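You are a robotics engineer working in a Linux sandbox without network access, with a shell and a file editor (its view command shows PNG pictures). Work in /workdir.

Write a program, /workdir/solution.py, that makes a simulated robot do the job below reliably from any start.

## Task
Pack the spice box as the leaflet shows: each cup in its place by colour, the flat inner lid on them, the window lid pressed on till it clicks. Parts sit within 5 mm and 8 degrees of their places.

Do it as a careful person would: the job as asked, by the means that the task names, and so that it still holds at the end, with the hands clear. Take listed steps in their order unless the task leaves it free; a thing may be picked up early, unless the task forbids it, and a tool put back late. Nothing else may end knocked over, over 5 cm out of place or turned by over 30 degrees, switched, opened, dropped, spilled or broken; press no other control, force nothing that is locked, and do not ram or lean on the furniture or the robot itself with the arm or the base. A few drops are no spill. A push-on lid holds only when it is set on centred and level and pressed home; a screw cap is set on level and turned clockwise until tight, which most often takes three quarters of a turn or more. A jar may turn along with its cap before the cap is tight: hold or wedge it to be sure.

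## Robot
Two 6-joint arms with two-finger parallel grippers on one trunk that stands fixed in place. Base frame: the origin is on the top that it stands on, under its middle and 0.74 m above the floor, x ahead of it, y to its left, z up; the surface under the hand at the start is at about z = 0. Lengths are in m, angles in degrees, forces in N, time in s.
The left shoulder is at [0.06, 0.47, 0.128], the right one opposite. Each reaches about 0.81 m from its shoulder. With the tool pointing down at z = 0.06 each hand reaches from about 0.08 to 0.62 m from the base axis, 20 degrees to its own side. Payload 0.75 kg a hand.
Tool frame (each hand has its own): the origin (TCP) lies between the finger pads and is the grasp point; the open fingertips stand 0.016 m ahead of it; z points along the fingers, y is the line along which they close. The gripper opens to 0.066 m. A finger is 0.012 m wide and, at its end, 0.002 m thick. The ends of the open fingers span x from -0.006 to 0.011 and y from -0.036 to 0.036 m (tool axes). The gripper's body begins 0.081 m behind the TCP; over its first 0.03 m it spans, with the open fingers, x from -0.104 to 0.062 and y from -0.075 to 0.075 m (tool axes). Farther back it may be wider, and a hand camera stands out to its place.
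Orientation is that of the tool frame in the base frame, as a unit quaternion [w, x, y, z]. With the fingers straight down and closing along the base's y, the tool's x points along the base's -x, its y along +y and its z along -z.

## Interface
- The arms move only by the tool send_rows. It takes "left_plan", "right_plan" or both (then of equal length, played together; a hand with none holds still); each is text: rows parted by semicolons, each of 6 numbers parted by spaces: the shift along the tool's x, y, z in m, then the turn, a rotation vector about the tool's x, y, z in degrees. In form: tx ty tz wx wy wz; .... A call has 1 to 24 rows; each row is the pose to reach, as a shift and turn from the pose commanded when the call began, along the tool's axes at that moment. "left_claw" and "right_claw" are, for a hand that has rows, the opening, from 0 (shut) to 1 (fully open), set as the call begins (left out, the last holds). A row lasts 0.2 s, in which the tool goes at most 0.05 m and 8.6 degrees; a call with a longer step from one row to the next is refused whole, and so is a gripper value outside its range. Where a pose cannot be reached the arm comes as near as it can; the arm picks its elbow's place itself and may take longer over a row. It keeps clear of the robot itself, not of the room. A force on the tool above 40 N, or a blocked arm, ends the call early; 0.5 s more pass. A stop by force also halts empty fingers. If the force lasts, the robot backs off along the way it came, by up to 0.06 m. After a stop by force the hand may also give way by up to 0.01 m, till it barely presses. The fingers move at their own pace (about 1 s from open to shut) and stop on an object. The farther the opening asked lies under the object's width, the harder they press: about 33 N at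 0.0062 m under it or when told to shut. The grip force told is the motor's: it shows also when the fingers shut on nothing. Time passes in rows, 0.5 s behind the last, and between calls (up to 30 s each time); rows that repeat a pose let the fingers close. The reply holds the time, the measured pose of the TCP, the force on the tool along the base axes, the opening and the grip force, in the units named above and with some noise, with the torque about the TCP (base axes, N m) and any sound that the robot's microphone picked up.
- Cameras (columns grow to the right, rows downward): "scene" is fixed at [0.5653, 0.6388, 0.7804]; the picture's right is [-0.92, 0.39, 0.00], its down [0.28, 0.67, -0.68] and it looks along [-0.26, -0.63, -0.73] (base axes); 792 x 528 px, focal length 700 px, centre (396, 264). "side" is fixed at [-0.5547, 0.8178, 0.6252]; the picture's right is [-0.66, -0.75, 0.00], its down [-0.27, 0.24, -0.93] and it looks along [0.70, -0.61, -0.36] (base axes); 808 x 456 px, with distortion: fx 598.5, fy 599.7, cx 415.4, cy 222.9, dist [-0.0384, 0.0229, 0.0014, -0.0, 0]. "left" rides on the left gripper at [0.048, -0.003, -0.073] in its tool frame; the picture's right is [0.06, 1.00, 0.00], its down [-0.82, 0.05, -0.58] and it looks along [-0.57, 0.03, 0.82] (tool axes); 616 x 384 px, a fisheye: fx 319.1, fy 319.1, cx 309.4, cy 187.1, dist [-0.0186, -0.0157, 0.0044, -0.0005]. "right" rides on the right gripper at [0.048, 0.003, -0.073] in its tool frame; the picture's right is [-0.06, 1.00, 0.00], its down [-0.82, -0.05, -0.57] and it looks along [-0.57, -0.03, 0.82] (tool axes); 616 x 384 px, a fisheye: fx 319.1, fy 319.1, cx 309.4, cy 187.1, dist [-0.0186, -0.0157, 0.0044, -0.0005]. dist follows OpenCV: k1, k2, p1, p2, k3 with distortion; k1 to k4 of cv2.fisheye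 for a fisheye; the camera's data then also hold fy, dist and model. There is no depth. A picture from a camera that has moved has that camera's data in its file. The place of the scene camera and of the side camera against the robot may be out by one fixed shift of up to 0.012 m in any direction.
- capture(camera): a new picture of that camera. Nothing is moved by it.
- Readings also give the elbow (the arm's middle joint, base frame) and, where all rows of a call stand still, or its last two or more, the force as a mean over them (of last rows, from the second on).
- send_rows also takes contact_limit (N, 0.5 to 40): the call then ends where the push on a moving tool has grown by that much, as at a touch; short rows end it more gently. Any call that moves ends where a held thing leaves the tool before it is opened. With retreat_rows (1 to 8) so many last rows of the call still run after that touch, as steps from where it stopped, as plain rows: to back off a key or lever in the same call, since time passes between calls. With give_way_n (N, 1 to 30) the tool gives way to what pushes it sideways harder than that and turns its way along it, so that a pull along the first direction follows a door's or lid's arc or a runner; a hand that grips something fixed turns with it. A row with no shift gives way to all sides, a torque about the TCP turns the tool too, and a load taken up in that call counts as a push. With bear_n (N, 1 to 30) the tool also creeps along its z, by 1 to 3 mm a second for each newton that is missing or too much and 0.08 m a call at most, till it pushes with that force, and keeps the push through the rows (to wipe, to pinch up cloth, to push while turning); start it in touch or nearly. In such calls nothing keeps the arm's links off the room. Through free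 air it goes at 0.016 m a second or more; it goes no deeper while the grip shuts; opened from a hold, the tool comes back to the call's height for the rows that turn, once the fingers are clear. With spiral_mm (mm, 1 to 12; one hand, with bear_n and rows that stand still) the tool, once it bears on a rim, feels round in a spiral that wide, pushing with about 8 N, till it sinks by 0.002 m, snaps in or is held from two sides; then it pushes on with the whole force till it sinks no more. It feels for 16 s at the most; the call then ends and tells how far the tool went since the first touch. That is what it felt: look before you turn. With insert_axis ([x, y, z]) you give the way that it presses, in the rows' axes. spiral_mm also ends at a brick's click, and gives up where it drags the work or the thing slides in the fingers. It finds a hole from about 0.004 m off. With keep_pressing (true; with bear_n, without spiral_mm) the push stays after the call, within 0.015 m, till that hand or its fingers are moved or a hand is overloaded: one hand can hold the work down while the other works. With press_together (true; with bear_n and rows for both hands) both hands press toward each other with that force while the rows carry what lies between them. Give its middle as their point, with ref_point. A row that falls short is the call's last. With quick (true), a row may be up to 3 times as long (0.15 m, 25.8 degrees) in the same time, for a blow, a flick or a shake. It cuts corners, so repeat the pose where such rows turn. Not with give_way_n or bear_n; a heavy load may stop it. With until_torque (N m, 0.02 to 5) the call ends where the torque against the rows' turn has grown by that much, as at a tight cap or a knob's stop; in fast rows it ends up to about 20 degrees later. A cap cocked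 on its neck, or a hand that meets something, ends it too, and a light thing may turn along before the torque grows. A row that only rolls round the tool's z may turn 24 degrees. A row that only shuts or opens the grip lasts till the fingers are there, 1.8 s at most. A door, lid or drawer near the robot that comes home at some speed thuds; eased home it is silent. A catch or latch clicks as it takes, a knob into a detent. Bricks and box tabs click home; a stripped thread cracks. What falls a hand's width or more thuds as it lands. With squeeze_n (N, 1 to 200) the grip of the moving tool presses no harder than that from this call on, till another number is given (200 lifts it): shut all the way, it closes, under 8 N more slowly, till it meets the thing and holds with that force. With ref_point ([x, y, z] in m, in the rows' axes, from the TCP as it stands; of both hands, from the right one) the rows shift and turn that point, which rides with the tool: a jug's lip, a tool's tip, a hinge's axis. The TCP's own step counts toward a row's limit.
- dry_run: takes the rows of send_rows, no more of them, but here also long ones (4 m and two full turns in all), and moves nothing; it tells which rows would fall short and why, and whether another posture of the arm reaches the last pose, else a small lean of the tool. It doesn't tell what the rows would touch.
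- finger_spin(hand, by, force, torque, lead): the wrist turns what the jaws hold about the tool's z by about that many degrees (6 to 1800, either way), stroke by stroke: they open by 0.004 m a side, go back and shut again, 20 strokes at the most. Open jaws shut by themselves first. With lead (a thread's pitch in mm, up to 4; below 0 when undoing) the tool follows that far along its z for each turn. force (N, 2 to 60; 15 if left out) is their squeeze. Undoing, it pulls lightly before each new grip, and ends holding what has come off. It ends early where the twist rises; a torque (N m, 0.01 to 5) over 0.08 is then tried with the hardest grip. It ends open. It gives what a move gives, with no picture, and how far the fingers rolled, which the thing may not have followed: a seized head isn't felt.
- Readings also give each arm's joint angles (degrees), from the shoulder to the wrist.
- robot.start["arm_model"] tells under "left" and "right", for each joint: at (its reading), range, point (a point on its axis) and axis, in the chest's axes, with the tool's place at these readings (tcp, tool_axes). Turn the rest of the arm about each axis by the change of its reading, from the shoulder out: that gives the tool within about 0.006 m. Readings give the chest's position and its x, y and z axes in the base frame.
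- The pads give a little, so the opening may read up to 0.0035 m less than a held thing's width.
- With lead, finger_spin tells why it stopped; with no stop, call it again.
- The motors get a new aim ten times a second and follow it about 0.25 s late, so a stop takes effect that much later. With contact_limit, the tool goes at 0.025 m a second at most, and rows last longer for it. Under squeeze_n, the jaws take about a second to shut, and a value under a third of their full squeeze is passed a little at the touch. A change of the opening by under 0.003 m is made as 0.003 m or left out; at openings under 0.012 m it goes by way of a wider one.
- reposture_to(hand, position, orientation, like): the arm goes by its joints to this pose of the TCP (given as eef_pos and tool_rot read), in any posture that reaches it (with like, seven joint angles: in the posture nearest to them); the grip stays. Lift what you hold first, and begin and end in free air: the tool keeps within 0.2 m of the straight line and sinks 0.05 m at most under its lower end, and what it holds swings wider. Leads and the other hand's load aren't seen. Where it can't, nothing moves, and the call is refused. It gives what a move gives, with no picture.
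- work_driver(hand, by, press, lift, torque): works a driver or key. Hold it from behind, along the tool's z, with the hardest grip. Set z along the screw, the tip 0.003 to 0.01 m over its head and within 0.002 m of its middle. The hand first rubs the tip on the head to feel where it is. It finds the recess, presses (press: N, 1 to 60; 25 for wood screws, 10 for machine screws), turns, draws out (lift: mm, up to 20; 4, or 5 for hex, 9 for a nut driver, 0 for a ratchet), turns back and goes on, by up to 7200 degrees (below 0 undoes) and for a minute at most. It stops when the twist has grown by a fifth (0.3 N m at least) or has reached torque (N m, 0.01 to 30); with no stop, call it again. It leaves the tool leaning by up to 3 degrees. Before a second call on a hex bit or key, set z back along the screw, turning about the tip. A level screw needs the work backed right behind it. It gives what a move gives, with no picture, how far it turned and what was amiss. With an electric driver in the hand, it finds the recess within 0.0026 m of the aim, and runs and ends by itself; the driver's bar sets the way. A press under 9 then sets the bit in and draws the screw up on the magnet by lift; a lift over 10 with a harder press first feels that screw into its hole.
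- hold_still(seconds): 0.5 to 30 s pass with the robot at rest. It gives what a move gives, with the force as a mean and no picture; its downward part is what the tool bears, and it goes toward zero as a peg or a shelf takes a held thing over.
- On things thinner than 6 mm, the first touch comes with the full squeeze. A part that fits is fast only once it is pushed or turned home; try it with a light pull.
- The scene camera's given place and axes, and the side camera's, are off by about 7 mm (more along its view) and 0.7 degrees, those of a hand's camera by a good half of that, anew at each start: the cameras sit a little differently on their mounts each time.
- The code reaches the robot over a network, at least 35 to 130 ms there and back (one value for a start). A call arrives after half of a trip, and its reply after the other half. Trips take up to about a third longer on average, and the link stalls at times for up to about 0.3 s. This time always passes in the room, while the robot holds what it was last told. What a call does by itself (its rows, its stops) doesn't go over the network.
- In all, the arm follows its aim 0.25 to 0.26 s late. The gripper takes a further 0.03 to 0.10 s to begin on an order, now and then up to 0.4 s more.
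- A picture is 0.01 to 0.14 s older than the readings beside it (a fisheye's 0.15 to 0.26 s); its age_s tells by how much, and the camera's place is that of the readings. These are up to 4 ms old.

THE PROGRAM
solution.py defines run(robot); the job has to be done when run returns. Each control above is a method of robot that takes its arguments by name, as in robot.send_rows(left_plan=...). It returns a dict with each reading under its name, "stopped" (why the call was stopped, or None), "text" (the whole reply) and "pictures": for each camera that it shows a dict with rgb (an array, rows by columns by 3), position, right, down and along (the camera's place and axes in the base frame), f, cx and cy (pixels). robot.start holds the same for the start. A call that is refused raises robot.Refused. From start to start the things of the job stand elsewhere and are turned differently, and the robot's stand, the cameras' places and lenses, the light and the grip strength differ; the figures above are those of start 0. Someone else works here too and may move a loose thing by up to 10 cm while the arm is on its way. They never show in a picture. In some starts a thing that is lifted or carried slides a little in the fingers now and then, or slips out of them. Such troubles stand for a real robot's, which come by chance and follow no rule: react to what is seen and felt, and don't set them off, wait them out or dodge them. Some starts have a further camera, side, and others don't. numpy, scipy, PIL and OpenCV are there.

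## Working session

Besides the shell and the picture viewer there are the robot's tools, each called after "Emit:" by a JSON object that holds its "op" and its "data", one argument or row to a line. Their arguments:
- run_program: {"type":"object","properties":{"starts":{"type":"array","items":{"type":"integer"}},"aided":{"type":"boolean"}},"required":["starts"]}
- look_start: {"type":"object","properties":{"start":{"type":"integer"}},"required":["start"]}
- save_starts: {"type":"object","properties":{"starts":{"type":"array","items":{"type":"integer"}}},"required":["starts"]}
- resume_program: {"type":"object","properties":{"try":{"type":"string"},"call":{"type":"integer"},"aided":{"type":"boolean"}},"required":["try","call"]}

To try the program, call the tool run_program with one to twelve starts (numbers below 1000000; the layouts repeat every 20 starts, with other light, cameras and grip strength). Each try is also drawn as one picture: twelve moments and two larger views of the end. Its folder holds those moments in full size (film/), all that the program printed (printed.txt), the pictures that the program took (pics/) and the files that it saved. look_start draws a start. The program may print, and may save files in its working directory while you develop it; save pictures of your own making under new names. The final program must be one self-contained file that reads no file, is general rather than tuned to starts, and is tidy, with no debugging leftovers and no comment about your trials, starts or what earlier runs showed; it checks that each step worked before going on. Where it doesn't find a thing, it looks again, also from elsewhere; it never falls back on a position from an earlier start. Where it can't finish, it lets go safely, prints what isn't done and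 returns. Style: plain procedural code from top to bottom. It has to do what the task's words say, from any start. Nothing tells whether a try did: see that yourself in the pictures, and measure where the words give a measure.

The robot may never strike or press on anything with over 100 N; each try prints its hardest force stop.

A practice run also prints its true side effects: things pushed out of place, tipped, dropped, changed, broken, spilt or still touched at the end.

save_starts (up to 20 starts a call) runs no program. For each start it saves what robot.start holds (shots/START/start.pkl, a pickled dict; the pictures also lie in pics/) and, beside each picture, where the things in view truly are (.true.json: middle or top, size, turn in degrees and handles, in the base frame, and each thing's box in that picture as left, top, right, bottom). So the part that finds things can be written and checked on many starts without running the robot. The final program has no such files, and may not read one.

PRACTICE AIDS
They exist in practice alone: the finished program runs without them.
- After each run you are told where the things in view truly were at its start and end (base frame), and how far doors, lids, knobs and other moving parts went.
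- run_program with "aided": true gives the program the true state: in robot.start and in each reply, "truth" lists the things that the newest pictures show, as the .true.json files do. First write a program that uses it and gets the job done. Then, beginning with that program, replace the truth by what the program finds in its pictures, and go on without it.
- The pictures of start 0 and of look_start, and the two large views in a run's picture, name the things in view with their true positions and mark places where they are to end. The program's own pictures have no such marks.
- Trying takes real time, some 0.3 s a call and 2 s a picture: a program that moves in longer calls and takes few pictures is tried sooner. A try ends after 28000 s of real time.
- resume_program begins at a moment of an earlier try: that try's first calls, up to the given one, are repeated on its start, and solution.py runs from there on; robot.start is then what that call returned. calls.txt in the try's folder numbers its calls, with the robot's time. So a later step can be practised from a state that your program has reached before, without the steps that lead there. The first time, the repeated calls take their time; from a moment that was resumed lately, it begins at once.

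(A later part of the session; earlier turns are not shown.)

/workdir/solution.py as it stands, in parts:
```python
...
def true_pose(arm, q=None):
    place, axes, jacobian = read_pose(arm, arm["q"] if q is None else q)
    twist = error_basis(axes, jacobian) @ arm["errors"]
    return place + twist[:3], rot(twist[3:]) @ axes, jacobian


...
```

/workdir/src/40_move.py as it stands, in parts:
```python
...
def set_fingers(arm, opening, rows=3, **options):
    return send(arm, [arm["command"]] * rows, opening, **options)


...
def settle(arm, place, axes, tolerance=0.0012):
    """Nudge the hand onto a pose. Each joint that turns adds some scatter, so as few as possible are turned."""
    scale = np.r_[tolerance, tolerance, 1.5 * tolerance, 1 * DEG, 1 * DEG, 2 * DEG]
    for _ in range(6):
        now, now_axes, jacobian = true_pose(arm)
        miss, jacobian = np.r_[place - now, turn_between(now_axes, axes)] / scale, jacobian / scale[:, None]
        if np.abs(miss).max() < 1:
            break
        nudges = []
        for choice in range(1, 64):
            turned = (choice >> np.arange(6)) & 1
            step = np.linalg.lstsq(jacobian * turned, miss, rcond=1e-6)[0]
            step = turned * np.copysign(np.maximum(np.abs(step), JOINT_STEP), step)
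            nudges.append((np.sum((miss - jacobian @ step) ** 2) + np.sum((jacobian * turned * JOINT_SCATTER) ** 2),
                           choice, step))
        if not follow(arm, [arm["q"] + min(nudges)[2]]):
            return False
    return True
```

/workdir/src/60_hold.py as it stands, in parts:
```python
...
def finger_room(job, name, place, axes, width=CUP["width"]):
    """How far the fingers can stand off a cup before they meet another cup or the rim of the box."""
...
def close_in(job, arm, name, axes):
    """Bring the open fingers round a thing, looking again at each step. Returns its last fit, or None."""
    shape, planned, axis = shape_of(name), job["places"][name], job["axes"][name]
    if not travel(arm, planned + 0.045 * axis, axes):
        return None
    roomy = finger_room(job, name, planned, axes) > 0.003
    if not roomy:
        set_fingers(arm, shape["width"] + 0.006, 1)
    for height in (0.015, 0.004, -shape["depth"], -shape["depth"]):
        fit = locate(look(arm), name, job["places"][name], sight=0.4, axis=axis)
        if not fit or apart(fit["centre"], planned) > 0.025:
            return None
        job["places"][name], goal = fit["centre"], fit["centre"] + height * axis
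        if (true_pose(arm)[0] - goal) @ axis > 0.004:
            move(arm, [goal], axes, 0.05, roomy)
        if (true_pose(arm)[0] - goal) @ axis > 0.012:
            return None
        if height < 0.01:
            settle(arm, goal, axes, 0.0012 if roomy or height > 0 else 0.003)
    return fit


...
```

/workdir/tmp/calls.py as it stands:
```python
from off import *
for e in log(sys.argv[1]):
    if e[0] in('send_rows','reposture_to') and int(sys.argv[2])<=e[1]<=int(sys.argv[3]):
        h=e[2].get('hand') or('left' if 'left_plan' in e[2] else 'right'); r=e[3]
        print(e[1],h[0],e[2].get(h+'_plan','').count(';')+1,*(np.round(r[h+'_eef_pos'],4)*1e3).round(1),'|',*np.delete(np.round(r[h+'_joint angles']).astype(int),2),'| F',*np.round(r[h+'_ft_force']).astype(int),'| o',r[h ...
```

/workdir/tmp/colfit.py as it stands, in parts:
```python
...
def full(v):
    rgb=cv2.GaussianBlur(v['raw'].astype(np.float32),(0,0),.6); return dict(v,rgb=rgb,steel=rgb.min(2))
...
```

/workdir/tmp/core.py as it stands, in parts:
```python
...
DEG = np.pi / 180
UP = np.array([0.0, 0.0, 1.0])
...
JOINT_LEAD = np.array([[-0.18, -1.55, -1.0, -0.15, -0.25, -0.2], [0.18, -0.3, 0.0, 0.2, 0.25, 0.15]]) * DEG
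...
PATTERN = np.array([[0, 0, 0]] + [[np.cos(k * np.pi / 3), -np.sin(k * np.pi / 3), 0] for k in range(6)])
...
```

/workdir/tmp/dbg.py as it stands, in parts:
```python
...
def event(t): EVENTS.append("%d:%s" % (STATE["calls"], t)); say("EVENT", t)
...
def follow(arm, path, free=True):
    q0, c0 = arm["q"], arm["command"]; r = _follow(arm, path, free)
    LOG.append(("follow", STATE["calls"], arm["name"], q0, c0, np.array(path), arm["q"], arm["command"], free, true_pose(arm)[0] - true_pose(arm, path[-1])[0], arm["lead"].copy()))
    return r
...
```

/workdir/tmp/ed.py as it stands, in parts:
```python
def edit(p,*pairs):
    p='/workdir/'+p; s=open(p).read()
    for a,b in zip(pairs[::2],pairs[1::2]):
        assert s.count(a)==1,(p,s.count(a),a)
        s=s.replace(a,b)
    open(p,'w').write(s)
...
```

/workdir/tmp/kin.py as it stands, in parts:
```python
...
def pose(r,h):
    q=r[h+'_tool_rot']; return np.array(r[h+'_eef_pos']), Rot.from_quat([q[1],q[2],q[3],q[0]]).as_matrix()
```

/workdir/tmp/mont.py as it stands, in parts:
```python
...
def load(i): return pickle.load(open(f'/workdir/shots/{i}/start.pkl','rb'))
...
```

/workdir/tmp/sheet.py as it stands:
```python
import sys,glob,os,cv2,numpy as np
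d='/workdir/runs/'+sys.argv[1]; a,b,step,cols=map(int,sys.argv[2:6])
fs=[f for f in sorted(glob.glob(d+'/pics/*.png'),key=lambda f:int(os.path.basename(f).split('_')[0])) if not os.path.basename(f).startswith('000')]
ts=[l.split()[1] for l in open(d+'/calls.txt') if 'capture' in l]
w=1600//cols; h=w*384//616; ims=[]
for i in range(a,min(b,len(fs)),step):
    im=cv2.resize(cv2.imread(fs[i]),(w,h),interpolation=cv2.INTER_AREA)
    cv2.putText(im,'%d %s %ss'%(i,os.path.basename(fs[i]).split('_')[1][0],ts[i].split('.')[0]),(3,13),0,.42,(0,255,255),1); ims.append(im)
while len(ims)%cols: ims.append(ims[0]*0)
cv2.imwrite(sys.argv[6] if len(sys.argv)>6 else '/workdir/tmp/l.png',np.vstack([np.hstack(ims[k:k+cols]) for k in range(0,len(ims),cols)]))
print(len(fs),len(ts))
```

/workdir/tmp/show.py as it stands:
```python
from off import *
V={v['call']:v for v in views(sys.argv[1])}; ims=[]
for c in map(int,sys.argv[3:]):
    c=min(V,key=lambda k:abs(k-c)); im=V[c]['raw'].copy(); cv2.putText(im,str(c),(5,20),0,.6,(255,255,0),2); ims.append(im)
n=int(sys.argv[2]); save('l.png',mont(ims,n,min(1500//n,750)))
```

```bash
cd /workdir; cp -r src tmp/src_025; cp solution.py tmp/solution_025.py
python3 - <<'E'
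import glob,json,os
for d in sorted(glob.glob('/workdir/runs/025_*')):
    fs=[f for f in sorted(glob.glob(d+'/pics/*.json'),key=lambda f:int(os.path.basename(f).split('_')[0])) if not os.path.basename(f).startswith('000')]
    L=[l.split() for l in open(d+'/calls.txt')]
    n=0;k=0;out=[];prev=0;rep=[]
    for l in L:
        t=float(l[1])
        if l[3]=='send_rows' and t-prev<1.06: n+=1
        if l[3]=='reposture_to' and int(l[0])>2: rep.append((k,t))
        if l[3]=='capture':
            if n>=6: out.append((k,n,json.load(open(fs[k]))['position'][2]))
            k+=1;n=0
        prev=t
    print(d[-6:],'stops',rep,'many nudges',out)
E
cat tmp/dbg.py; cat tmp/ed.py; cat build.sh
```

```text
810000 stops [] many nudges []
810001 stops [] many nudges []
810002 stops [(99, 512.4)] many nudges []
810003 stops [] many nudges [(139, 11, 0.2815)]
810004 stops [] many nudges [(148, 11, 0.2711)]
810005 stops [(51, 256.8)] many nudges []
810006 stops [] many nudges [(133, 6, 0.2694), (143, 12, 0.2707)]
810007 stops [(13, 69.5), (24, 183.0)] many nudges [(24, 7, 0.2673), (41, 6, 0.1203), (155, 11, 0.2734)]
810008 stops [] many nudges [(108, 6, 0.1288), (109, 6, 0.1035), (209, 8, 0.288)]
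810009 stops [] many nudges [(137, 9, 0.2856)]


# ---- development wrapper
import pickle, time, traceback
np.set_printoptions(suppress=True, precision=4, linewidth=200)
LOG = []; TRUTH = {}; STATE = {"t": 0, "calls": 0}
class Spy:
    def __init__(s, robot):
        s.r = robot; s.start = robot.start; s.Refused = robot.Refused
        for t in robot.start.get("truth") or []: TRUTH[t["name"]] = t
    def __getattr__(s, n):
        def call(**k):
            STATE["calls"] += 1
            r = getattr(s.r, n)(**k)
            for t in r.get("truth") or []: TRUTH[t["name"]] = t
            STATE["t"] = r.get("time", STATE["t"])
            if n == "dry_run":
                if "short" in r["text"]: say(r["text"]); event("SHORT")
            elif n != "capture":
                STATE["reply"] = r
                LOG.append((n, STATE["calls"], k, {a: b for a, b in r.items() if a not in ("pictures", "truth")}))
                extra = [l for l in r["text"].split("\n") if l and not l.startswith(("left", "right", "time", "chest", "truth", "stops so far", "stopped", "head"))]
                if extra or r["stopped"]: say(n, r["stopped"], extra); event(r.get("heard") or ("slip" if "left the tool" in str(r["stopped"]) else str(r["stopped"])[30:60]))
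            else: STATE["pic"] = list(r["pictures"].values())[0]["rgb"]
            return r
        return call
OUT = open("trace.txt", "w"); EVENTS = []
def say(*a): print("[%d %.0fs]" % (STATE["calls"], STATE["t"]), *a, file=OUT, flush=True)
def event(t): EVENTS.append("%d:%s" % (STATE["calls"], t)); say("EVENT", t)
def true_top(name):
    for n, t in TRUTH.items():
        if name in n and "leaflet" not in n: return np.array([*t["centre"][:2], t["foot_top_z"][1]]), t["tilt"]
    return np.full(3, np.nan), 0
def slim(arm): return {k: (v.copy() if hasattr(v, "copy") else v) for k, v in arm.items() if k != "robot"}
_look = look
def look(arm):
    v = _look(arm)
    LOG.append(("view", STATE["calls"], slim(arm), v["q"], np.asarray(STATE["pic"], np.uint8), dict(TRUTH), [f.name for f in traceback.extract_stack()[-5:-1]]))
    return v
_follow = follow
def follow(arm, path, free=True):
    q0, c0 = arm["q"], arm["command"]; r = _follow(arm, path, free)
    LOG.append(("follow", STATE["calls"], arm["name"], q0, c0, np.array(path), arm["q"], arm["command"], free, true_pose(arm)[0] - true_pose(arm, path[-1])[0], arm["lead"].copy()))
    return r
_locate = locate
def locate(view, name, near, *a, **k):
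    f = _locate(view, name, near, *a, **k)
    if f: say("  see", view["arm"]["name"][0], name, f["centre"], "d", ((f["centre"] - near) * 1e3).round(1), "m%.2f s%.2f" % (f["match"], f["sight"]), "tilt", (f["axis"][:2] / DEG).round(1), *(("err", ((f["centre"] - true_top(name)[0]) * 1e3).round(1), true_top(name)[1]) if TRUTH else ()))
    else: say("  MISS", view["arm"]["name"][0], name, near, true_top(name) if TRUTH else "")
    return f
_best_pose = best_pose
def best_pose(*a):
    r = _best_pose(*a); say("  POSE %.2f" % r[0], r[1].round(3), "tilt %.0f az %.0f" % (np.arccos(r[2][2]) / DEG, bearing(r[2]) / DEG))
    if a[-1] is CLOSE_SEARCH: event("t%.0f" % (np.arccos(r[2][2]) / DEG))
    return r
def traced(n):
    f = globals()[n]
    def g(*a, **k):
        nm = [x for x in a if isinstance(x, str)] + [x["name"][0] for x in a if isinstance(x, dict) and "name" in x]
        if n not in ("follow_box", "check_held"): say(">>", n, *nm)
        r = f(*a, **k)
        if n == "inspect_cups":
            j = a[0]; say("PACKED", [(c[:3], c in j["packed"], ((j["places"][c] - place_in_box(j, c)) * 1e3).round(1)) for c in r])
            if set(r) - set(j["packed"]): event("off " + ",".join(set(r) - set(j["packed"])))
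        elif n == "check_held" and r: say("  held", (a[0]["held"]["offset"] * 1e3).round(1), (a[0]["held"]["axis"][:2] / DEG).round(1), a[0]["opening"])
        elif n not in ("move_cup", "put_on_lid", "find", "turn_up") and not r: n in ("set_aside", "stand_in_box") and not gripping(a[1]) or event("!" + n + " " + " ".join(x[:3] for x in nm))
        return r
    globals()[n] = g
for n in "turn_up tip_upward find_askew move_cup put_on_lid take set_aside stand_in_box lay_on_box press_home lid_is_on inspect_cups find follow_box check_held".split(): traced(n)
_run = run
def run(robot):
    t0 = time.process_time()
    try: _run(Spy(robot))
    finally:
        say("cpu %.0f" % (time.process_time() - t0), "pictures", sum(e[0] == "view" for e in LOG))
        print("; ".join(EVENTS)[:900], "| cpu %.0f" % (time.process_time() - t0))
        pickle.dump(LOG, open("log.pkl", "wb"))
def edit(p,*pairs):
    p='/workdir/'+p; s=open(p).read()
    for a,b in zip(pairs[::2],pairs[1::2]):
        assert s.count(a)==1,(p,s.count(a),a)
        s=s.replace(a,b)
    open(p,'w').write(s)
def func(p,name,new):
    """replace a top-level function"""
    import re
    p='/workdir/'+p; s=open(p).read()
    m=re.search(r'^def %s\(.*?(?=\n\n\n|\n*\Z)'%name,s,re.S|re.M); assert m,name
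    open(p,'w').write(s[:m.start()]+new.strip('\n')+s[m.end():])
#!/bin/bash
# usage: build.sh [extra files appended]
cd /workdir; cat src/[0-8]*.py > tmp/core.py; cat src/[0-8]*.py "$@" > solution.py; python3 -m py_compile solution.py
```

```bash
cd /workdir; python3 tmp/sheet.py 025_start810002 95 109 1 7 tmp/a.png; python3 tmp/sheet.py 025_start810005 48 62 1 7 tmp/b.png; python3 tmp/sheet.py 025_start810007 10 31 1 7 tmp/c.png; python3 tmp/sheet.py 025_start810007 37 44 1 7 tmp/d.png; python3 -c "
import cv2,numpy as np
I=[cv2.imread('tmp/%s.png'%k) for k in 'abcd']
cv2.imwrite('tmp/l.png',np.vstack(sum([[i,np.full((8,i.shape[1],3),255,np.uint8)] for i in I],[])))"
```

```text
153 153
149 149
156 156
156 156
```

View /workdir/tmp/l.png

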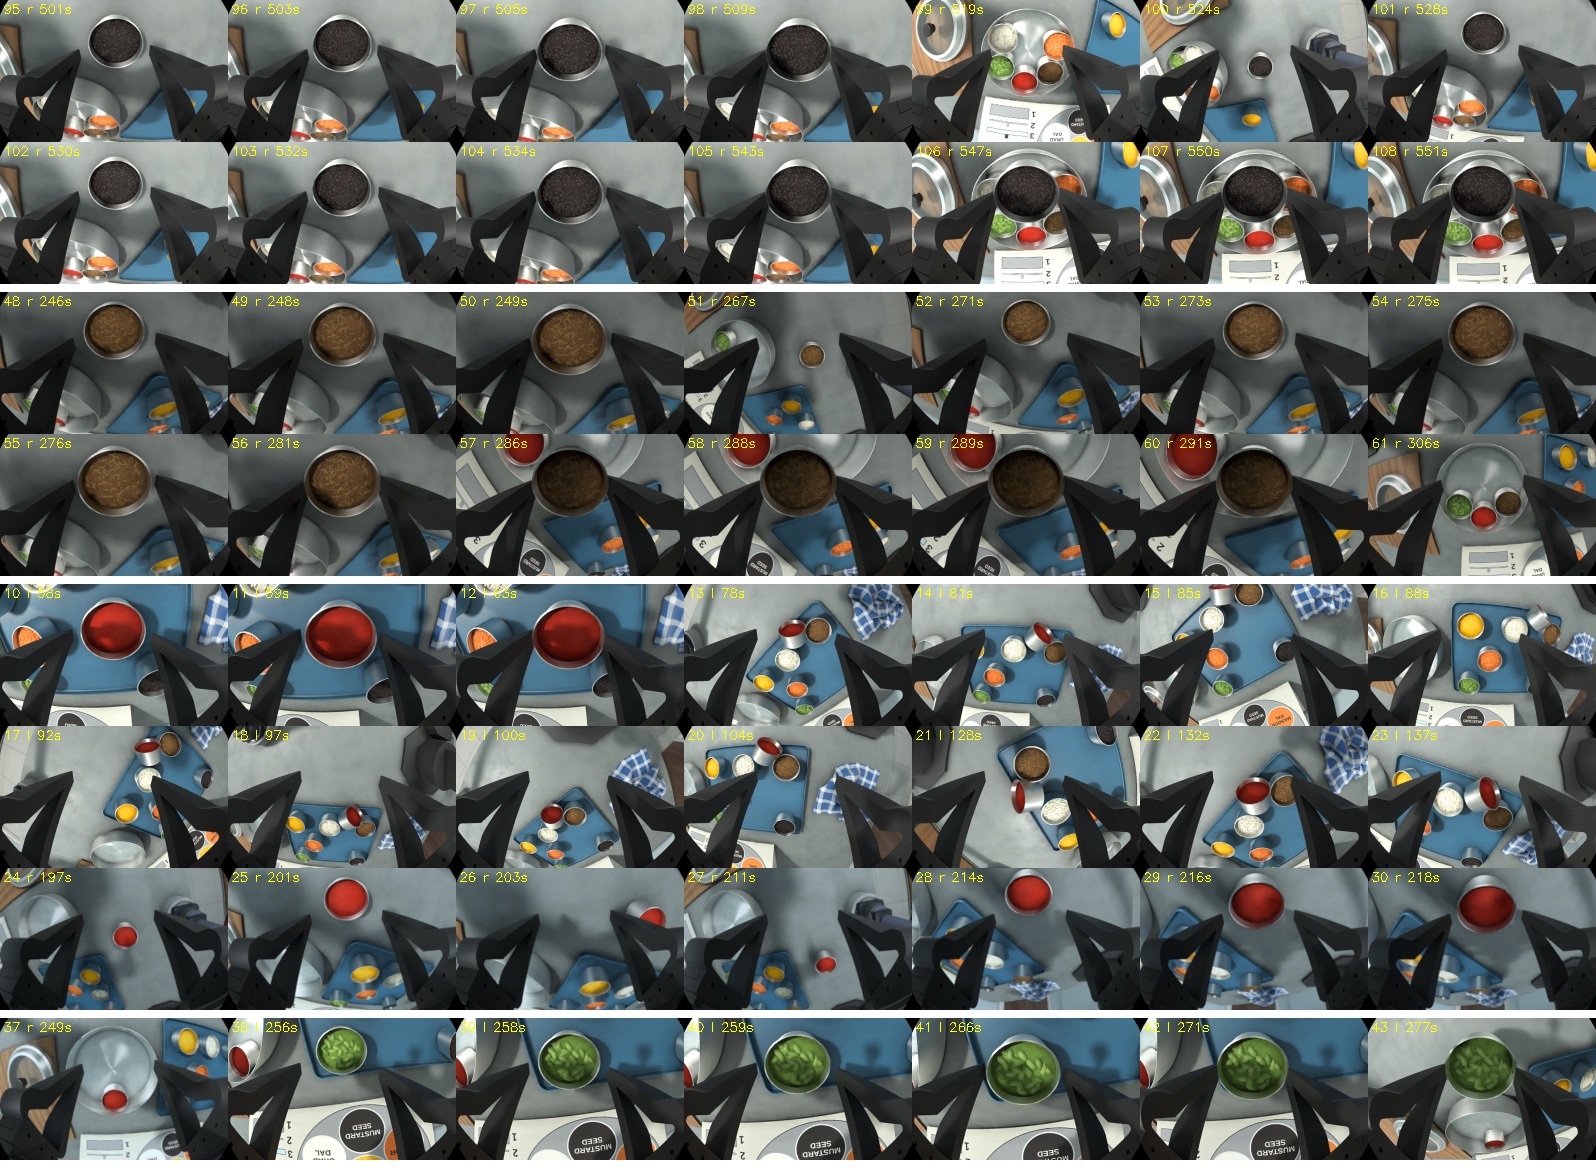

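```bash
cd /workdir
cat > tmp/nudges.py <<'E'
import pickle,glob,sys,numpy as np
np.set_printoptions(suppress=True,precision=1,linewidth=200)
from core import JOINT_LEAD,DEG
allz=[];lens=[];dl=[]
for d in sorted(sum([glob.glob(f'/workdir/runs/{a}_*') for a in sys.argv[1:]],[])):
    try: L=pickle.load(open(d+'/log.pkl','rb'))
    except Exception: continue
    seq=[];ctx='';prev=None
    for e in L+[('view',0,0,0,0,0,[])]:
        if e[0]=='follow' and len(e[5])==1 and e[8]:
            if not seq: first=prev
            seq.append(e)
        elif e[0] in('follow','view'):
            if seq:
                lens.append(len(seq)); z=np.array([s[9][2]*1e3 for s in seq]); allz+=list(z)
                if z.max()>3: print(d[14:],seq[0][1],ctx,'before %.1f'%(first[9][2]*1e3),z)
            seq=[]
            if e[0]=='view': ctx='/'.join(x for x in e[6] if x!='g')[-28:]
        if e[0]=='follow': prev=e; dl.append((e[10]-JOINT_LEAD)/DEG)
print(np.bincount(lens),'z miss pct',np.percentile(allz,[.1,1,10,50,90,99,99.9]))
dl=np.array(dl); print(np.percentile(dl,[0,1,99,100],axis=0).reshape(4,-1))
E
cd tmp; python3 nudges.py 017 018 020 024
```

```text
018_start34 256 stand_in_box/check_held before -0.6 [-1.2 -2.6  3.5  1.2  1.3]
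[  0 118  48  25  24   9  15] z miss pct [-7.1 -5.2 -2.9 -1.   0.7  2.3  3. ]
[[-0.3 -0.9 -0.9 -0.6 -0.7 -0.6 -0.3 -1.  -0.9 -0.3 -0.6 -0.5]
 [-0.2 -0.6 -0.4 -0.2 -0.4 -0.3 -0.2 -0.5 -0.5 -0.3 -0.4 -0.3]
 [ 0.2  0.6  0.6  0.3  0.5  0.3  0.2  0.3  0.3  0.2  0.4  0.3]
 [ 0.5  0.9  0.9  0.4  0.8  0.5  0.9  0.5  0.7  0.4  0.6  0.4]]
```

```bash
cd /workdir/tmp; python3 - <<'E'
from ed import *
edit('src/40_move.py',
'''    """Nudge the hand onto a pose. Each joint that turns adds some scatter, so as few as possible are turned."""
    scale = np.r_[tolerance, tolerance, 1.5 * tolerance, 1 * DEG, 1 * DEG, 2 * DEG]
''','''    """Nudge the hand onto a pose, but not against something that holds it up.

    Each joint that turns adds some scatter, so as few as possible are turned.
    """
    scale = np.r_[tolerance, tolerance, 1.5 * tolerance, 1 * DEG, 1 * DEG, 2 * DEG]
    lead = arm["lead"].copy()
''',
'''        if not follow(arm, [arm["q"] + min(nudges)[2]]):
            return False
''','''        if not follow(arm, [arm["q"] + min(nudges)[2]]):
            return False
        if min(now[2], true_pose(arm)[0][2]) > place[2] + 0.003:
            arm["lead"] = lead
            break
''')
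edit('src/60_hold.py',
'''        if height < 0.01:
            settle(arm, goal, axes, 0.0012 if roomy or height > 0 else 0.003)
''','''        if height < 0 and not roomy:
            # Nearly shut, the fingers come off the neighbours' rims, and the hand sinks without being pushed.
            set_fingers(arm, shape["width"] + 0.002)
        elif height < 0.01:
            settle(arm, goal, axes)
''')
E
cd ..; cat > tmp/grips.py <<'E'


_close_in = close_in
def close_in(job, arm, name, axes):
    room = finger_room(job, name, job["places"][name], axes)
    fit = _close_in(job, arm, name, axes)
    if room <= 0.003: event("tight %s room %.1f depth %s" % (name[:3], room * 1e3, fit and "%.1f" % ((fit["centre"] - true_pose(arm)[0])[2] * 1e3)))
    return fit
E
./build.sh tmp/dbg.py tmp/grips.py; grep -n "settle(" src/*.py
```

```text
src/40_move.py:134:def settle(arm, place, axes, tolerance=0.0012):
src/60_hold.py:137:    return move(arm, [hand], axes, 0.05) and settle(arm, hand, axes, tolerance)
src/60_hold.py:186:            settle(arm, goal, axes)
src/60_hold.py:282:        settle(arm, place + depth * inward, axes)
```

Emit:
{"op": "run_program", "data": {
  "starts": [810008],
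  "aided": true
}}

```text
start 810008: the program ran to its end; ended at 752 s after 805 calls; force stops 0; side effects: none; picture: runs/026_start810008/film.png
truly, at the start (base frame, m): spice box middle [0.331, -0.104, 0.024], turned -179.0 degrees; turmeric cup middle [0.302, 0.06, 0.022], turned 91.0 degrees; chilli powder cup middle [0.377, 0.204, 0.022], turned 91.0 degrees; cardamom cup middle [0.455, 0.061, 0.022], turned 91.0 degrees; urad dal cup middle [0.301, 0.155, 0.022], turned 91.0 degrees; mustard seed cup middle [0.453, 0.251, 0.022], turned 91.0 degrees; masoor dal cup middle [0.378, 0.108, 0.022], turned 91.0 degrees; cumin cup middle [0.288, 0.268, 0.022], turned 123.0 degrees; flat inner lid middle [0.438, -0.528, 0.016], turned 84.0 degrees; window lid middle [0.33, -0.357, 0.033], turned 84.0 degrees; spice cup tray middle [0.376, 0.156, 0.006], turned -89.0 degrees; lid board middle [0.38, -0.439, 0.004], turned -96.0 degrees; spice box leaflet middle [0.62, -0.01, 0.133], turned -90.0 degrees; blue napkin middle [0.343, 0.419, 0.014], its own corners [[0.364, 0.449, 0.001], [0.418, 0.397, 0.002], [0.39, 0.367, 0.009], [0.251, 0.501, 0.001]], 33% lying open
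truly, at the end (base frame, m): spice box middle [0.332, -0.101, 0.024], turned -180.0 degrees; turmeric cup middle [0.333, -0.102, 0.021], turned -16.0 degrees; chilli powder cup middle [0.391, -0.101, 0.021], turned 61.0 degrees; cardamom cup middle [0.362, -0.151, 0.021], turned -3.0 degrees; urad dal cup middle [0.305, -0.154, 0.021], turned 116.0 degrees; mustard seed cup middle [0.273, -0.102, 0.021], turned 64.0 degrees; masoor dal cup middle [0.304, -0.051, 0.021], turned 11.0 degrees; cumin cup middle [0.362, -0.05, 0.021], turned 163.0 degrees; flat inner lid middle [0.331, -0.102, 0.047], turned 103.0 degrees; window lid middle [0.332, -0.101, 0.062], turned 95.0 degrees; blue napkin middle [0.343, 0.419, 0.014], its own corners [[0.364, 0.449, 0.001], [0.418, 0.397, 0.002], [0.39, 0.367, 0.009], [0.251, 0.501, 0.001]], 33% lying open; spice cup tray middle [0.376, 0.156, 0.006], turned -89.0 degrees; lid board middle [0.38, -0.439, 0.004], turned -96.0 degrees
The spice box is packed and its window lid has clicked home.
201:off cardamom; 243:off cardamom; 381:slip; 385:!take ura l; 737:!check_held r; 737:!lay_on_box r; 793:snap | cpu 47
```

```bash
cd /workdir; cat tmp/pr.sh; tmp/pr.sh 026_start810008 728 745 | cut -c1-200; cat > tmp/stress2.py <<'E'


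_place_in_box = place_in_box; OFF = {"on": True}
def place_in_box(job, name):
    place = _place_in_box(job, name)
    if "way" not in OFF:
        OFF["way"] = np.random.default_rng(int(job["places"]["box"][0] * 1e6)).choice([-1, 1])
    if len(job["packed"]) == 6 and OFF["on"]: OFF["on"] = False; event("OFFSETS END")
    k = job["order"].index(name)
    if not OFF["on"] or k == 0: return place
    out = PATTERN[k]; side = np.cross(out, UP)
    t, r = {1: (-1.5, 0), 2: (4.2, -1.5), 3: (2, -0.5), 4: (0, -0.5), 5: (-2, -0.5), 6: (-4.2, -1.5)}[k]
    if k == 1: t *= OFF["way"]
    return place + (t * side + r * out) / 1000
E
./build.sh tmp/dbg.py tmp/grips.py tmp/stress2.py
```

```text
#!/bin/bash
# pr.sh RUN from to [grep]
awk -v a=$2 -v b=$3 '{c=substr($1,2)+0; if(c>=a&&c<=b)print}' /workdir/runs/$1/trace.txt | grep -E "${4:-.}" | sed -E "s/array//g; s/[][(),']/ /g; s/  */ /g; s/\. / /g; s/ [0-9]+s / /; s/ see / /; s/([ -])0\./\1./g" | cut -c1-${5:-140}
 728 r window lid .3294 -.36 .0557 d .3 .2 -.2 m0.95 s0.56 tilt .2 .1 err -.6 -3 -1.3 0
 732 r window lid .3284 -.361 .0697 d -.1 -0 0 m0.93 s0.46 tilt .2 -.1 err -1.6 -3 -1.3 0
 732 held -.4 0 -15.4 .1 0 .0308
 732 >> lay_on_box r
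 737 MISS r window lid .3337 -.1087 .1277 .332 -.105 .124 1 
 737 EVENT !check_held r
 737 EVENT !lay_on_box r
 737 >> set_aside r
 741 r window lid .3293 -.3609 .1112 d -0 -.1 -4.8 m0.86 s0.48 tilt -.2 -.4 err -1.7 -2.9 -2.8 1
 741 held -.3 -.1 -10.6 -0 -.3 .0308
```

Emit:
{"op": "run_program", "data": {
  "starts": [810008,810003,810006],
  "aided": true
}}

```text
start 810008: the program ran to its end; ended at 639 s after 680 calls; force stops 0; side effects: none; picture: runs/027_start810008/film.png
truly, at the start (base frame, m): spice box middle [0.331, -0.104, 0.024], turned -179.0 degrees; turmeric cup middle [0.302, 0.06, 0.022], turned 91.0 degrees; chilli powder cup middle [0.377, 0.204, 0.022], turned 91.0 degrees; cardamom cup middle [0.455, 0.061, 0.022], turned 91.0 degrees; urad dal cup middle [0.301, 0.155, 0.022], turned 91.0 degrees; mustard seed cup middle [0.453, 0.251, 0.022], turned 91.0 degrees; masoor dal cup middle [0.378, 0.108, 0.022], turned 91.0 degrees; cumin cup middle [0.288, 0.268, 0.022], turned 123.0 degrees; flat inner lid middle [0.438, -0.528, 0.016], turned 84.0 degrees; window lid middle [0.33, -0.357, 0.033], turned 84.0 degrees; spice cup tray middle [0.376, 0.156, 0.006], turned -89.0 degrees; lid board middle [0.38, -0.439, 0.004], turned -96.0 degrees; spice box leaflet middle [0.62, -0.01, 0.133], turned -90.0 degrees; blue napkin middle [0.343, 0.419, 0.014], its own corners [[0.364, 0.449, 0.001], [0.418, 0.397, 0.002], [0.39, 0.367, 0.009], [0.251, 0.501, 0.001]], 33% lying open
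truly, at the end (base frame, m): spice box middle [0.331, -0.104, 0.024], turned -179.0 degrees; turmeric cup middle [0.331, -0.102, 0.021], turned 114.0 degrees; chilli powder cup middle [0.389, -0.104, 0.021], turned 60.0 degrees; cardamom cup middle [0.358, -0.156, 0.021], turned -12.0 degrees; urad dal cup middle [0.302, -0.153, 0.021], turned 109.0 degrees; mustard seed cup middle [0.272, -0.104, 0.021], turned 62.0 degrees; masoor dal cup middle [0.302, -0.052, 0.021], turned 15.0 degrees; cumin cup middle [0.357, -0.052, 0.021], turned 161.0 degrees; flat inner lid middle [0.331, -0.104, 0.047], turned 101.0 degrees; window lid middle [0.331, -0.104, 0.062], turned 95.0 degrees; blue napkin middle [0.343, 0.419, 0.014], its own corners [[0.364, 0.449, 0.001], [0.418, 0.397, 0.002], [0.39, 0.367, 0.009], [0.251, 0.501, 0.001]], 33% lying open; spice cup tray middle [0.376, 0.156, 0.006], turned -89.0 degrees; lid board middle [0.38, -0.439, 0.004], turned -96.0 degrees
The spice box is packed and its window lid has clicked home.
509:OFFSETS END; 574:slip; 575:!lay_on_box r; 669:snap | cpu 44

start 810003: the program ran to its end; ended at 901 s after 996 calls; force stops 0; side effects: none; picture: runs/027_start810003/film.png
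truly, at the start (base frame, m): spice box middle [0.283, -0.064, 0.024], turned 175.0 degrees; turmeric cup middle [0.248, 0.117, 0.022], turned 86.0 degrees; chilli powder cup middle [0.336, 0.253, 0.022], turned 86.0 degrees; cardamom cup middle [0.401, 0.105, 0.022], turned 86.0 degrees; urad dal cup middle [0.256, 0.212, 0.022], turned 86.0 degrees; mustard seed cup middle [0.416, 0.294, 0.022], turned 86.0 degrees; masoor dal cup middle [0.329, 0.158, 0.022], turned 86.0 degrees; cumin cup middle [0.263, 0.306, 0.022], turned 86.0 degrees; flat inner lid middle [0.443, -0.507, 0.016], turned 6.0 degrees; window lid middle [0.317, -0.289, 0.033], turned 90.0 degrees; spice cup tray middle [0.331, 0.206, 0.006], turned -94.0 degrees; spice box leaflet middle [0.618, 0.056, 0.133], turned -90.0 degrees; lid board middle [0.375, -0.365, 0.004], turned -90.0 degrees; blue napkin middle [0.342, 0.469, 0.014], its own corners [[0.364, 0.5, 0.001], [0.417, 0.448, 0.002], [0.39, 0.417, 0.009], [0.25, 0.551, 0.001]], 33% lying open
truly, at the end (base frame, m): spice box middle [0.286, -0.06, 0.024], turned 177.0 degrees; turmeric cup middle [0.285, -0.057, 0.021], turned 3.0 degrees; chilli powder cup middle [0.344, -0.052, 0.021], turned 65.0 degrees; cardamom cup middle [0.323, -0.106, 0.021], turned -14.0 degrees; urad dal cup middle [0.267, -0.115, 0.021], turned 96.0 degrees; mustard seed cup middle [0.228, -0.069, 0.021], turned 43.0 degrees; masoor dal cup middle [0.249, -0.013, 0.021], turned 19.0 degrees; cumin cup middle [0.307, -0.005, 0.021], turned 141.0 degrees; flat inner lid middle [0.286, -0.059, 0.047], turned 26.0 degrees; window lid middle [0.286, -0.06, 0.062], turned 98.0 degrees; spice cup tray middle [0.331, 0.206, 0.006], turned -94.0 degrees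; lid board middle [0.375, -0.365, 0.004], turned -90.0 degrees; blue napkin middle [0.342, 0.469, 0.014], its own corners [[0.364, 0.5, 0.001], [0.417, 0.448, 0.002], [0.39, 0.417, 0.009], [0.25, 0.551, 0.001]], 33% lying open
The spice box is packed and its window lid has clicked home.
503:OFFSETS END; 580:off cardamom; 596:tight car room -0.9 depth 0.0; 600:!take car r; 626:tight car room -2.8 depth 8.5; 658:off cumin,mustard,chilli,cardamom,urad; 673:tight chi room 2.6 depth 9.2; 702:off cardamom,urad,cumin,mustard; 743:off urad,cumin,mustard; 758:tight cum room 1.8 depth 9.1; 789:off urad,mustard; 804:tight ura room 0.1 depth 9.6; 835:off mustard; 850:tight mus room -0.1 depth 8.5; 984:snap | cpu 52

start 810006: the program ran to its end; ended at 812 s after 922 calls; force stops 0; side effects: none; picture: runs/027_start810006/film.png
truly, at the start (base frame, m): spice box middle [0.39, -0.067, 0.024], turned 177.0 degrees; turmeric cup middle [0.287, 0.107, 0.022], turned 94.0 degrees; chilli powder cup middle [0.355, 0.254, 0.022], turned 94.0 degrees; cardamom cup middle [0.44, 0.116, 0.022], turned 94.0 degrees; urad dal cup middle [0.281, 0.202, 0.022], turned 94.0 degrees; mustard seed cup middle [0.428, 0.306, 0.022], turned 94.0 degrees; masoor dal cup middle [0.361, 0.159, 0.022], turned 94.0 degrees; cumin cup middle [0.275, 0.296, 0.022], turned 94.0 degrees; flat inner lid middle [0.455, -0.455, 0.016], turned 86.0 degrees; window lid middle [0.342, -0.288, 0.033], turned 86.0 degrees; spice cup tray middle [0.356, 0.206, 0.006], turned -86.0 degrees; lid board middle [0.395, -0.368, 0.004], turned -94.0 degrees; spice box leaflet middle [0.616, 0.07, 0.133], turned -89.0 degrees; blue napkin middle [0.342, 0.469, 0.014], its own corners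 [[0.364, 0.5, 0.001], [0.417, 0.448, 0.002], [0.39, 0.417, 0.009], [0.25, 0.551, 0.001]], 33% lying open
truly, at the end (base frame, m): spice box middle [0.391, -0.066, 0.024], turned 178.0 degrees; turmeric cup middle [0.393, -0.064, 0.021], turned 128.0 degrees; chilli powder cup middle [0.45, -0.065, 0.021], turned 77.0 degrees; cardamom cup middle [0.42, -0.116, 0.021], turned 21.0 degrees; urad dal cup middle [0.36, -0.116, 0.021], turned 126.0 degrees; mustard seed cup middle [0.332, -0.064, 0.021], turned 59.0 degrees; masoor dal cup middle [0.36, -0.016, 0.021], turned 19.0 degrees; cumin cup middle [0.42, -0.015, 0.021], turned 147.0 degrees; flat inner lid middle [0.391, -0.066, 0.047], turned 102.0 degrees; window lid middle [0.391, -0.066, 0.062], turned 92.0 degrees; spice cup tray middle [0.356, 0.206, 0.006], turned -86.0 degrees; lid board middle [0.395, -0.368, 0.004], turned -94.0 degrees; blue napkin middle [0.342, 0.469, 0.014], its own corners [[0.364, 0.5, 0.001], [0.417, 0.448, 0.002], [0.39, 0.417, 0.009], [0.25, 0.551, 0.001]], 33% lying open; spice box leaflet middle [0.616, 0.07, 0.133], turned -89.0 degrees
The spice box is packed and its window lid has clicked home.
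512:off urad; 527:tight ura room -0.6 depth 9.1; 556:off cardamom; 571:tight car room 1.9 depth 9.3; 602:off chilli; 643:OFFSETS END; 719:off cardamom,cumin; 736:tight car room 2.2 depth 8.5; 770:off cumin; 785:tight cum room 0.1 depth 8.7; 910:snap | cpu 48
```

```bash
cd /workdir; tmp/pr.sh 027_start810003 490 705 "PACKED|EVENT" 330; echo; tmp/pr.sh 027_start810003 582 658 "see|held|MISS" 120; cd tmp; python3 calls.py 027_start810003 626 656 | cut -c1-120; python3 - <<'E'
import json,glob
out=[]
for i in range(20):
    for f in sorted(glob.glob('/workdir/shots/%d/pics/*scene*.true.json'%i)):
        T=json.load(open(f)); T=T if isinstance(T,list) else T.get('things') or list(T.values())[0]
        out.append([ {k:v for k,v in t.items() if 'turn' in k or 'yaw' in k} for t in T if t['name']=='spice box'])
print([list(o[0].values())[0] if o else None for o in out])
E
```

```text
 503 EVENT OFFSETS END
 503 PACKED cum True -2.9 .3 .1 mas True .7 .8 -.6 car True -4.3 -0 -.3 ura True -.3 .3 -.5 mus True -.1 -.3 -2 chi True 0 -1.5 -.3 
 580 PACKED tur True -.3 -1.2 -.4 cum True -2.6 1.3 -.3 mas True .7 .8 -1.2 car False -4.4 .1 -0 ura True -1.1 -.4 -1.9 mus True -.5 -.2 -2.1 chi True 1 -1 0 
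 580 EVENT off cardamom
 596 EVENT tight car room -.9 depth .0
 600 EVENT !take car r
 626 EVENT tight car room -2.8 depth 8.5
 658 PACKED tur True -1 3 -.7 cum False -4.2 2 .2 mas True -.8 1 -1.2 car False -8.8 -6.8 .3 ura False -10.2 3.5 -1.2 mus False -1.9 5.4 -1.8 chi False -1.8 9.2 .6 
 658 EVENT off cumin mustard chilli cardamom urad
 673 EVENT tight chi room 2.6 depth 9.2
 702 PACKED tur True -1.1 3.1 -.5 cum False -5 2.2 .5 mas True -1.3 .6 -1.6 car False -8.3 -6.4 .2 ura False -9.6 3.2 -1.4 mus False -1.9 4.8 -1.9 chi True .5 -.5 -.3 
 702 EVENT off cardamom urad cumin mustard

 584 r cardamom .3079 -.1145 .0394 d -1.4 .1 .4 m0.97 s1.00 tilt -.4 -0 err -.1 .5 .4 0
 587 r cardamom .3074 -.1143 .0391 d -.5 .2 -.3 m0.98 s1.00 tilt -.1 .3 err -.6 .7 .1 0
 590 r cardamom .3077 -.1142 .0395 d .2 .1 .4 m1.00 s1.00 tilt -.1 .4 err -.3 .8 .5 0
 594 r cardamom .3094 -.1128 .0395 d 1.7 1.5 -0 m1.00 s0.92 tilt -.1 .3 err .4 1.2 .5 0
 607 r cardamom .3239 -.0967 .0378 d 14.1 15.5 -2.2 m0.95 s1.00 tilt -.8 -2.1 err .9 .3 -1.2 0
 611 r cardamom .3236 -.0967 .0392 d -.3 -.1 1.4 m0.98 s1.00 tilt -.2 .4 err .6 .3 .2 0
 614 r cardamom .3234 -.0965 .0395 d -.2 .2 .3 m0.95 s1.00 tilt -0 .2 err .4 .5 .5 0
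 621 r cardamom .3234 -.0967 .0393 d 0 -.2 -.2 m0.98 s1.00 tilt -.2 .1 err .4 .3 .3 0
 625 r cardamom .3226 -.0965 .0396 d -.8 .2 .3 m0.98 s0.80 tilt -.1 .1 err .6 1.5 .6 0
 630 r cardamom .3227 -.0979 .0519 d 0 -.3 -0 m0.98 s0.77 tilt -.2 .1 err .7 1.1 -.1 0
 630 held -.1 -0 -8.8 -11.9 -.3 .0548
 637 r cardamom .3129 -.1144 .0981 d 0 .1 .1 m0.93 s0.75 tilt 0 -.2 err -.1 .6 .1 0
 637 held -0 0 -8.9 -12.1 -.1 .0548
 637 r box .2857 -.0607 .0475 d 1.2 3.4 -.6 m1.00 s0.27 tilt -0 -0 err -.3 -.7 -.5 0
 640 r cardamom .314 -.1115 .0882 d 0 -0 -.1 m1.00 s0.75 tilt -.4 -.3 err 0 .5 .2 1
 640 held -.1 0 -8.8 -12 -.1 .0548
 640 r box .2856 -.0607 .0476 d .3 1.1 -0 m1.00 s0.28 tilt -0 0 err -.4 -.7 -.4 0
 644 r cardamom .3134 -.1119 .0788 d 0 -.1 -.1 m0.98 s0.75 tilt -.2 .1 err .4 1.1 .8 0
 644 held -.1 0 -8.7 -11.9 -.2 .0548
 644 r box .2857 -.0608 .0482 d .2 .2 .6 m1.00 s0.29 tilt -0 0 err -.3 -.8 .2 0
 647 r cardamom .314 -.1119 .0551 d -.1 .1 .2 m1.00 s0.75 tilt 0 -.3 err -0 1.1 .1 0
 647 held -0 0 -8.9 -12.2 -.2 .0548
 647 r box .2857 -.0607 .0479 d .1 .2 -.2 m1.00 s0.23 tilt -0 0 err -.3 -.7 -.1 0
 658 r box .2866 -.06 .0483 d .9 .8 .4 m0.99 s0.81 tilt .1 -0 err .6 0 .3 0
626 r 3 320.5 -94.8 46.1 | 53 20 99 8 51 -42 | F -2 -1 4 | o 0.0578  
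627 r 6 320.6 -94.9 46.0 | 53 20 99 7 51 -41 | F 1 1 4 | o 0.0548  
629 r 4 321.7 -95.9 58.3 | 53 19 98 7 54 -41 | F 0 0 -8 | o 0.0548  
632 r 6 322.4 -96.5 105.6 | 53 16 93 6 62 -39 | F 2 1 -6 | o 0.0548  
634 r 22 318.0 -108.0 107.0 | 60 17 92 -14 68 78 | F -5 -9 -2 | o 0.0548  
636 r 15 315.8 -115.6 106.0 | 60 22 84 -12 80 127 | F -4 -8 -2 | o 0.0548  
639 r 3 316.8 -112.6 96.2 | 60 23 84 -12 79 127 | F 0 -1 3 | o 0.0548  
641 r 3 315.1 -112.1 86.5 | 60 24 85 -12 78 127 | F -1 -3 1 | o 0.0548  
642 r 2 316.4 -112.4 85.7 | 60 24 85 -12 78 128 | F 2 3 2 | o 0.0548  
643 r 2 316.2 -112.9 86.9 | 60 24 85 -12 78 127 | F 6 12 -2 | o 0.0548  
646 r 5 316.8 -113.0 63.0 | 60 25 87 -12 74 128 | F 1 2 4 | o 0.0548  
648 r 3 317.7 -111.6 52.5 | 60 26 88 -12 72 128 | F 0 3 4 | o 0.0548  
649 r 3 317.0 -112.1 48.3 | 60 27 88 -12 72 128 | F -4 -4 3 | o 0.0548  
650 r 3 318.6 -113.3 48.1 | 59 27 88 -12 72 129 | F 0 -1 2 | o 0.0578  
652 r 7 319.8 -113.7 77.7 | 59 25 85 -12 77 128 | F 1 0 -6 | o 0.0578  
653 r 1 319.1 -112.4 78.3 | 59 25 85 -12 77 128 | F 2 3 -5 | o 0.0659  
655 r 3 319.4 -112.0 117.0 | 59 23 81 -12 83 126 | F 0 1 -5 | o 0.0659  
[-91.0, -90.0, -179.0, 175.0, -90.0, -5.0, 177.0, -92.0, -179.0, -86.0, -87.0, -91.0, -91.0, -85.0, -87.0, -90.0, 4.0, -94.0, -90.0, -88.0]
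```

```bash
cd /workdir/tmp; python3 calls.py 027_start810003 585 600 | cut -c1-100; python3 show.py 027_start810003 3 580 587 590 594 607 625
```

```text
586 r 6 311.8 -116.3 69.7 | 55 20 94 -2 66 96 | F 1 1 4 | o 0.0618  
589 r 3 311.7 -116.6 59.4 | 55 21 94 -2 65 96 | F 1 2 4 | o 0.0618  
592 r 3 313.3 -114.2 54.5 | 55 21 95 -2 63 96 | F -1 -1 14 | o 0.061  
593 r 3 313.8 -113.7 54.3 | 55 21 95 -2 63 96 | F -1 -2 12 | o 0.0581  
595 r 3 314.5 -112.8 54.7 | 55 22 94 -2 64 96 | F -5 -9 8 | o 0.0578  
596 r 3 314.7 -112.7 54.7 | 55 22 94 -2 64 96 | F -4 -7 8 | o 0.0578  
597 r 6 315.1 -114.1 49.7 | 55 22 94 -2 64 96 | F -2 -3 4 | o 0.0022  
599 r 7 313.8 -114.6 78.2 | 55 20 92 -2 69 96 | F 2 2 -6 | o 0.0019  
600 r 5 314.4 -113.1 80.4 | 55 20 91 -2 69 96 | F 2 2 -3 | o 0.0659  
```

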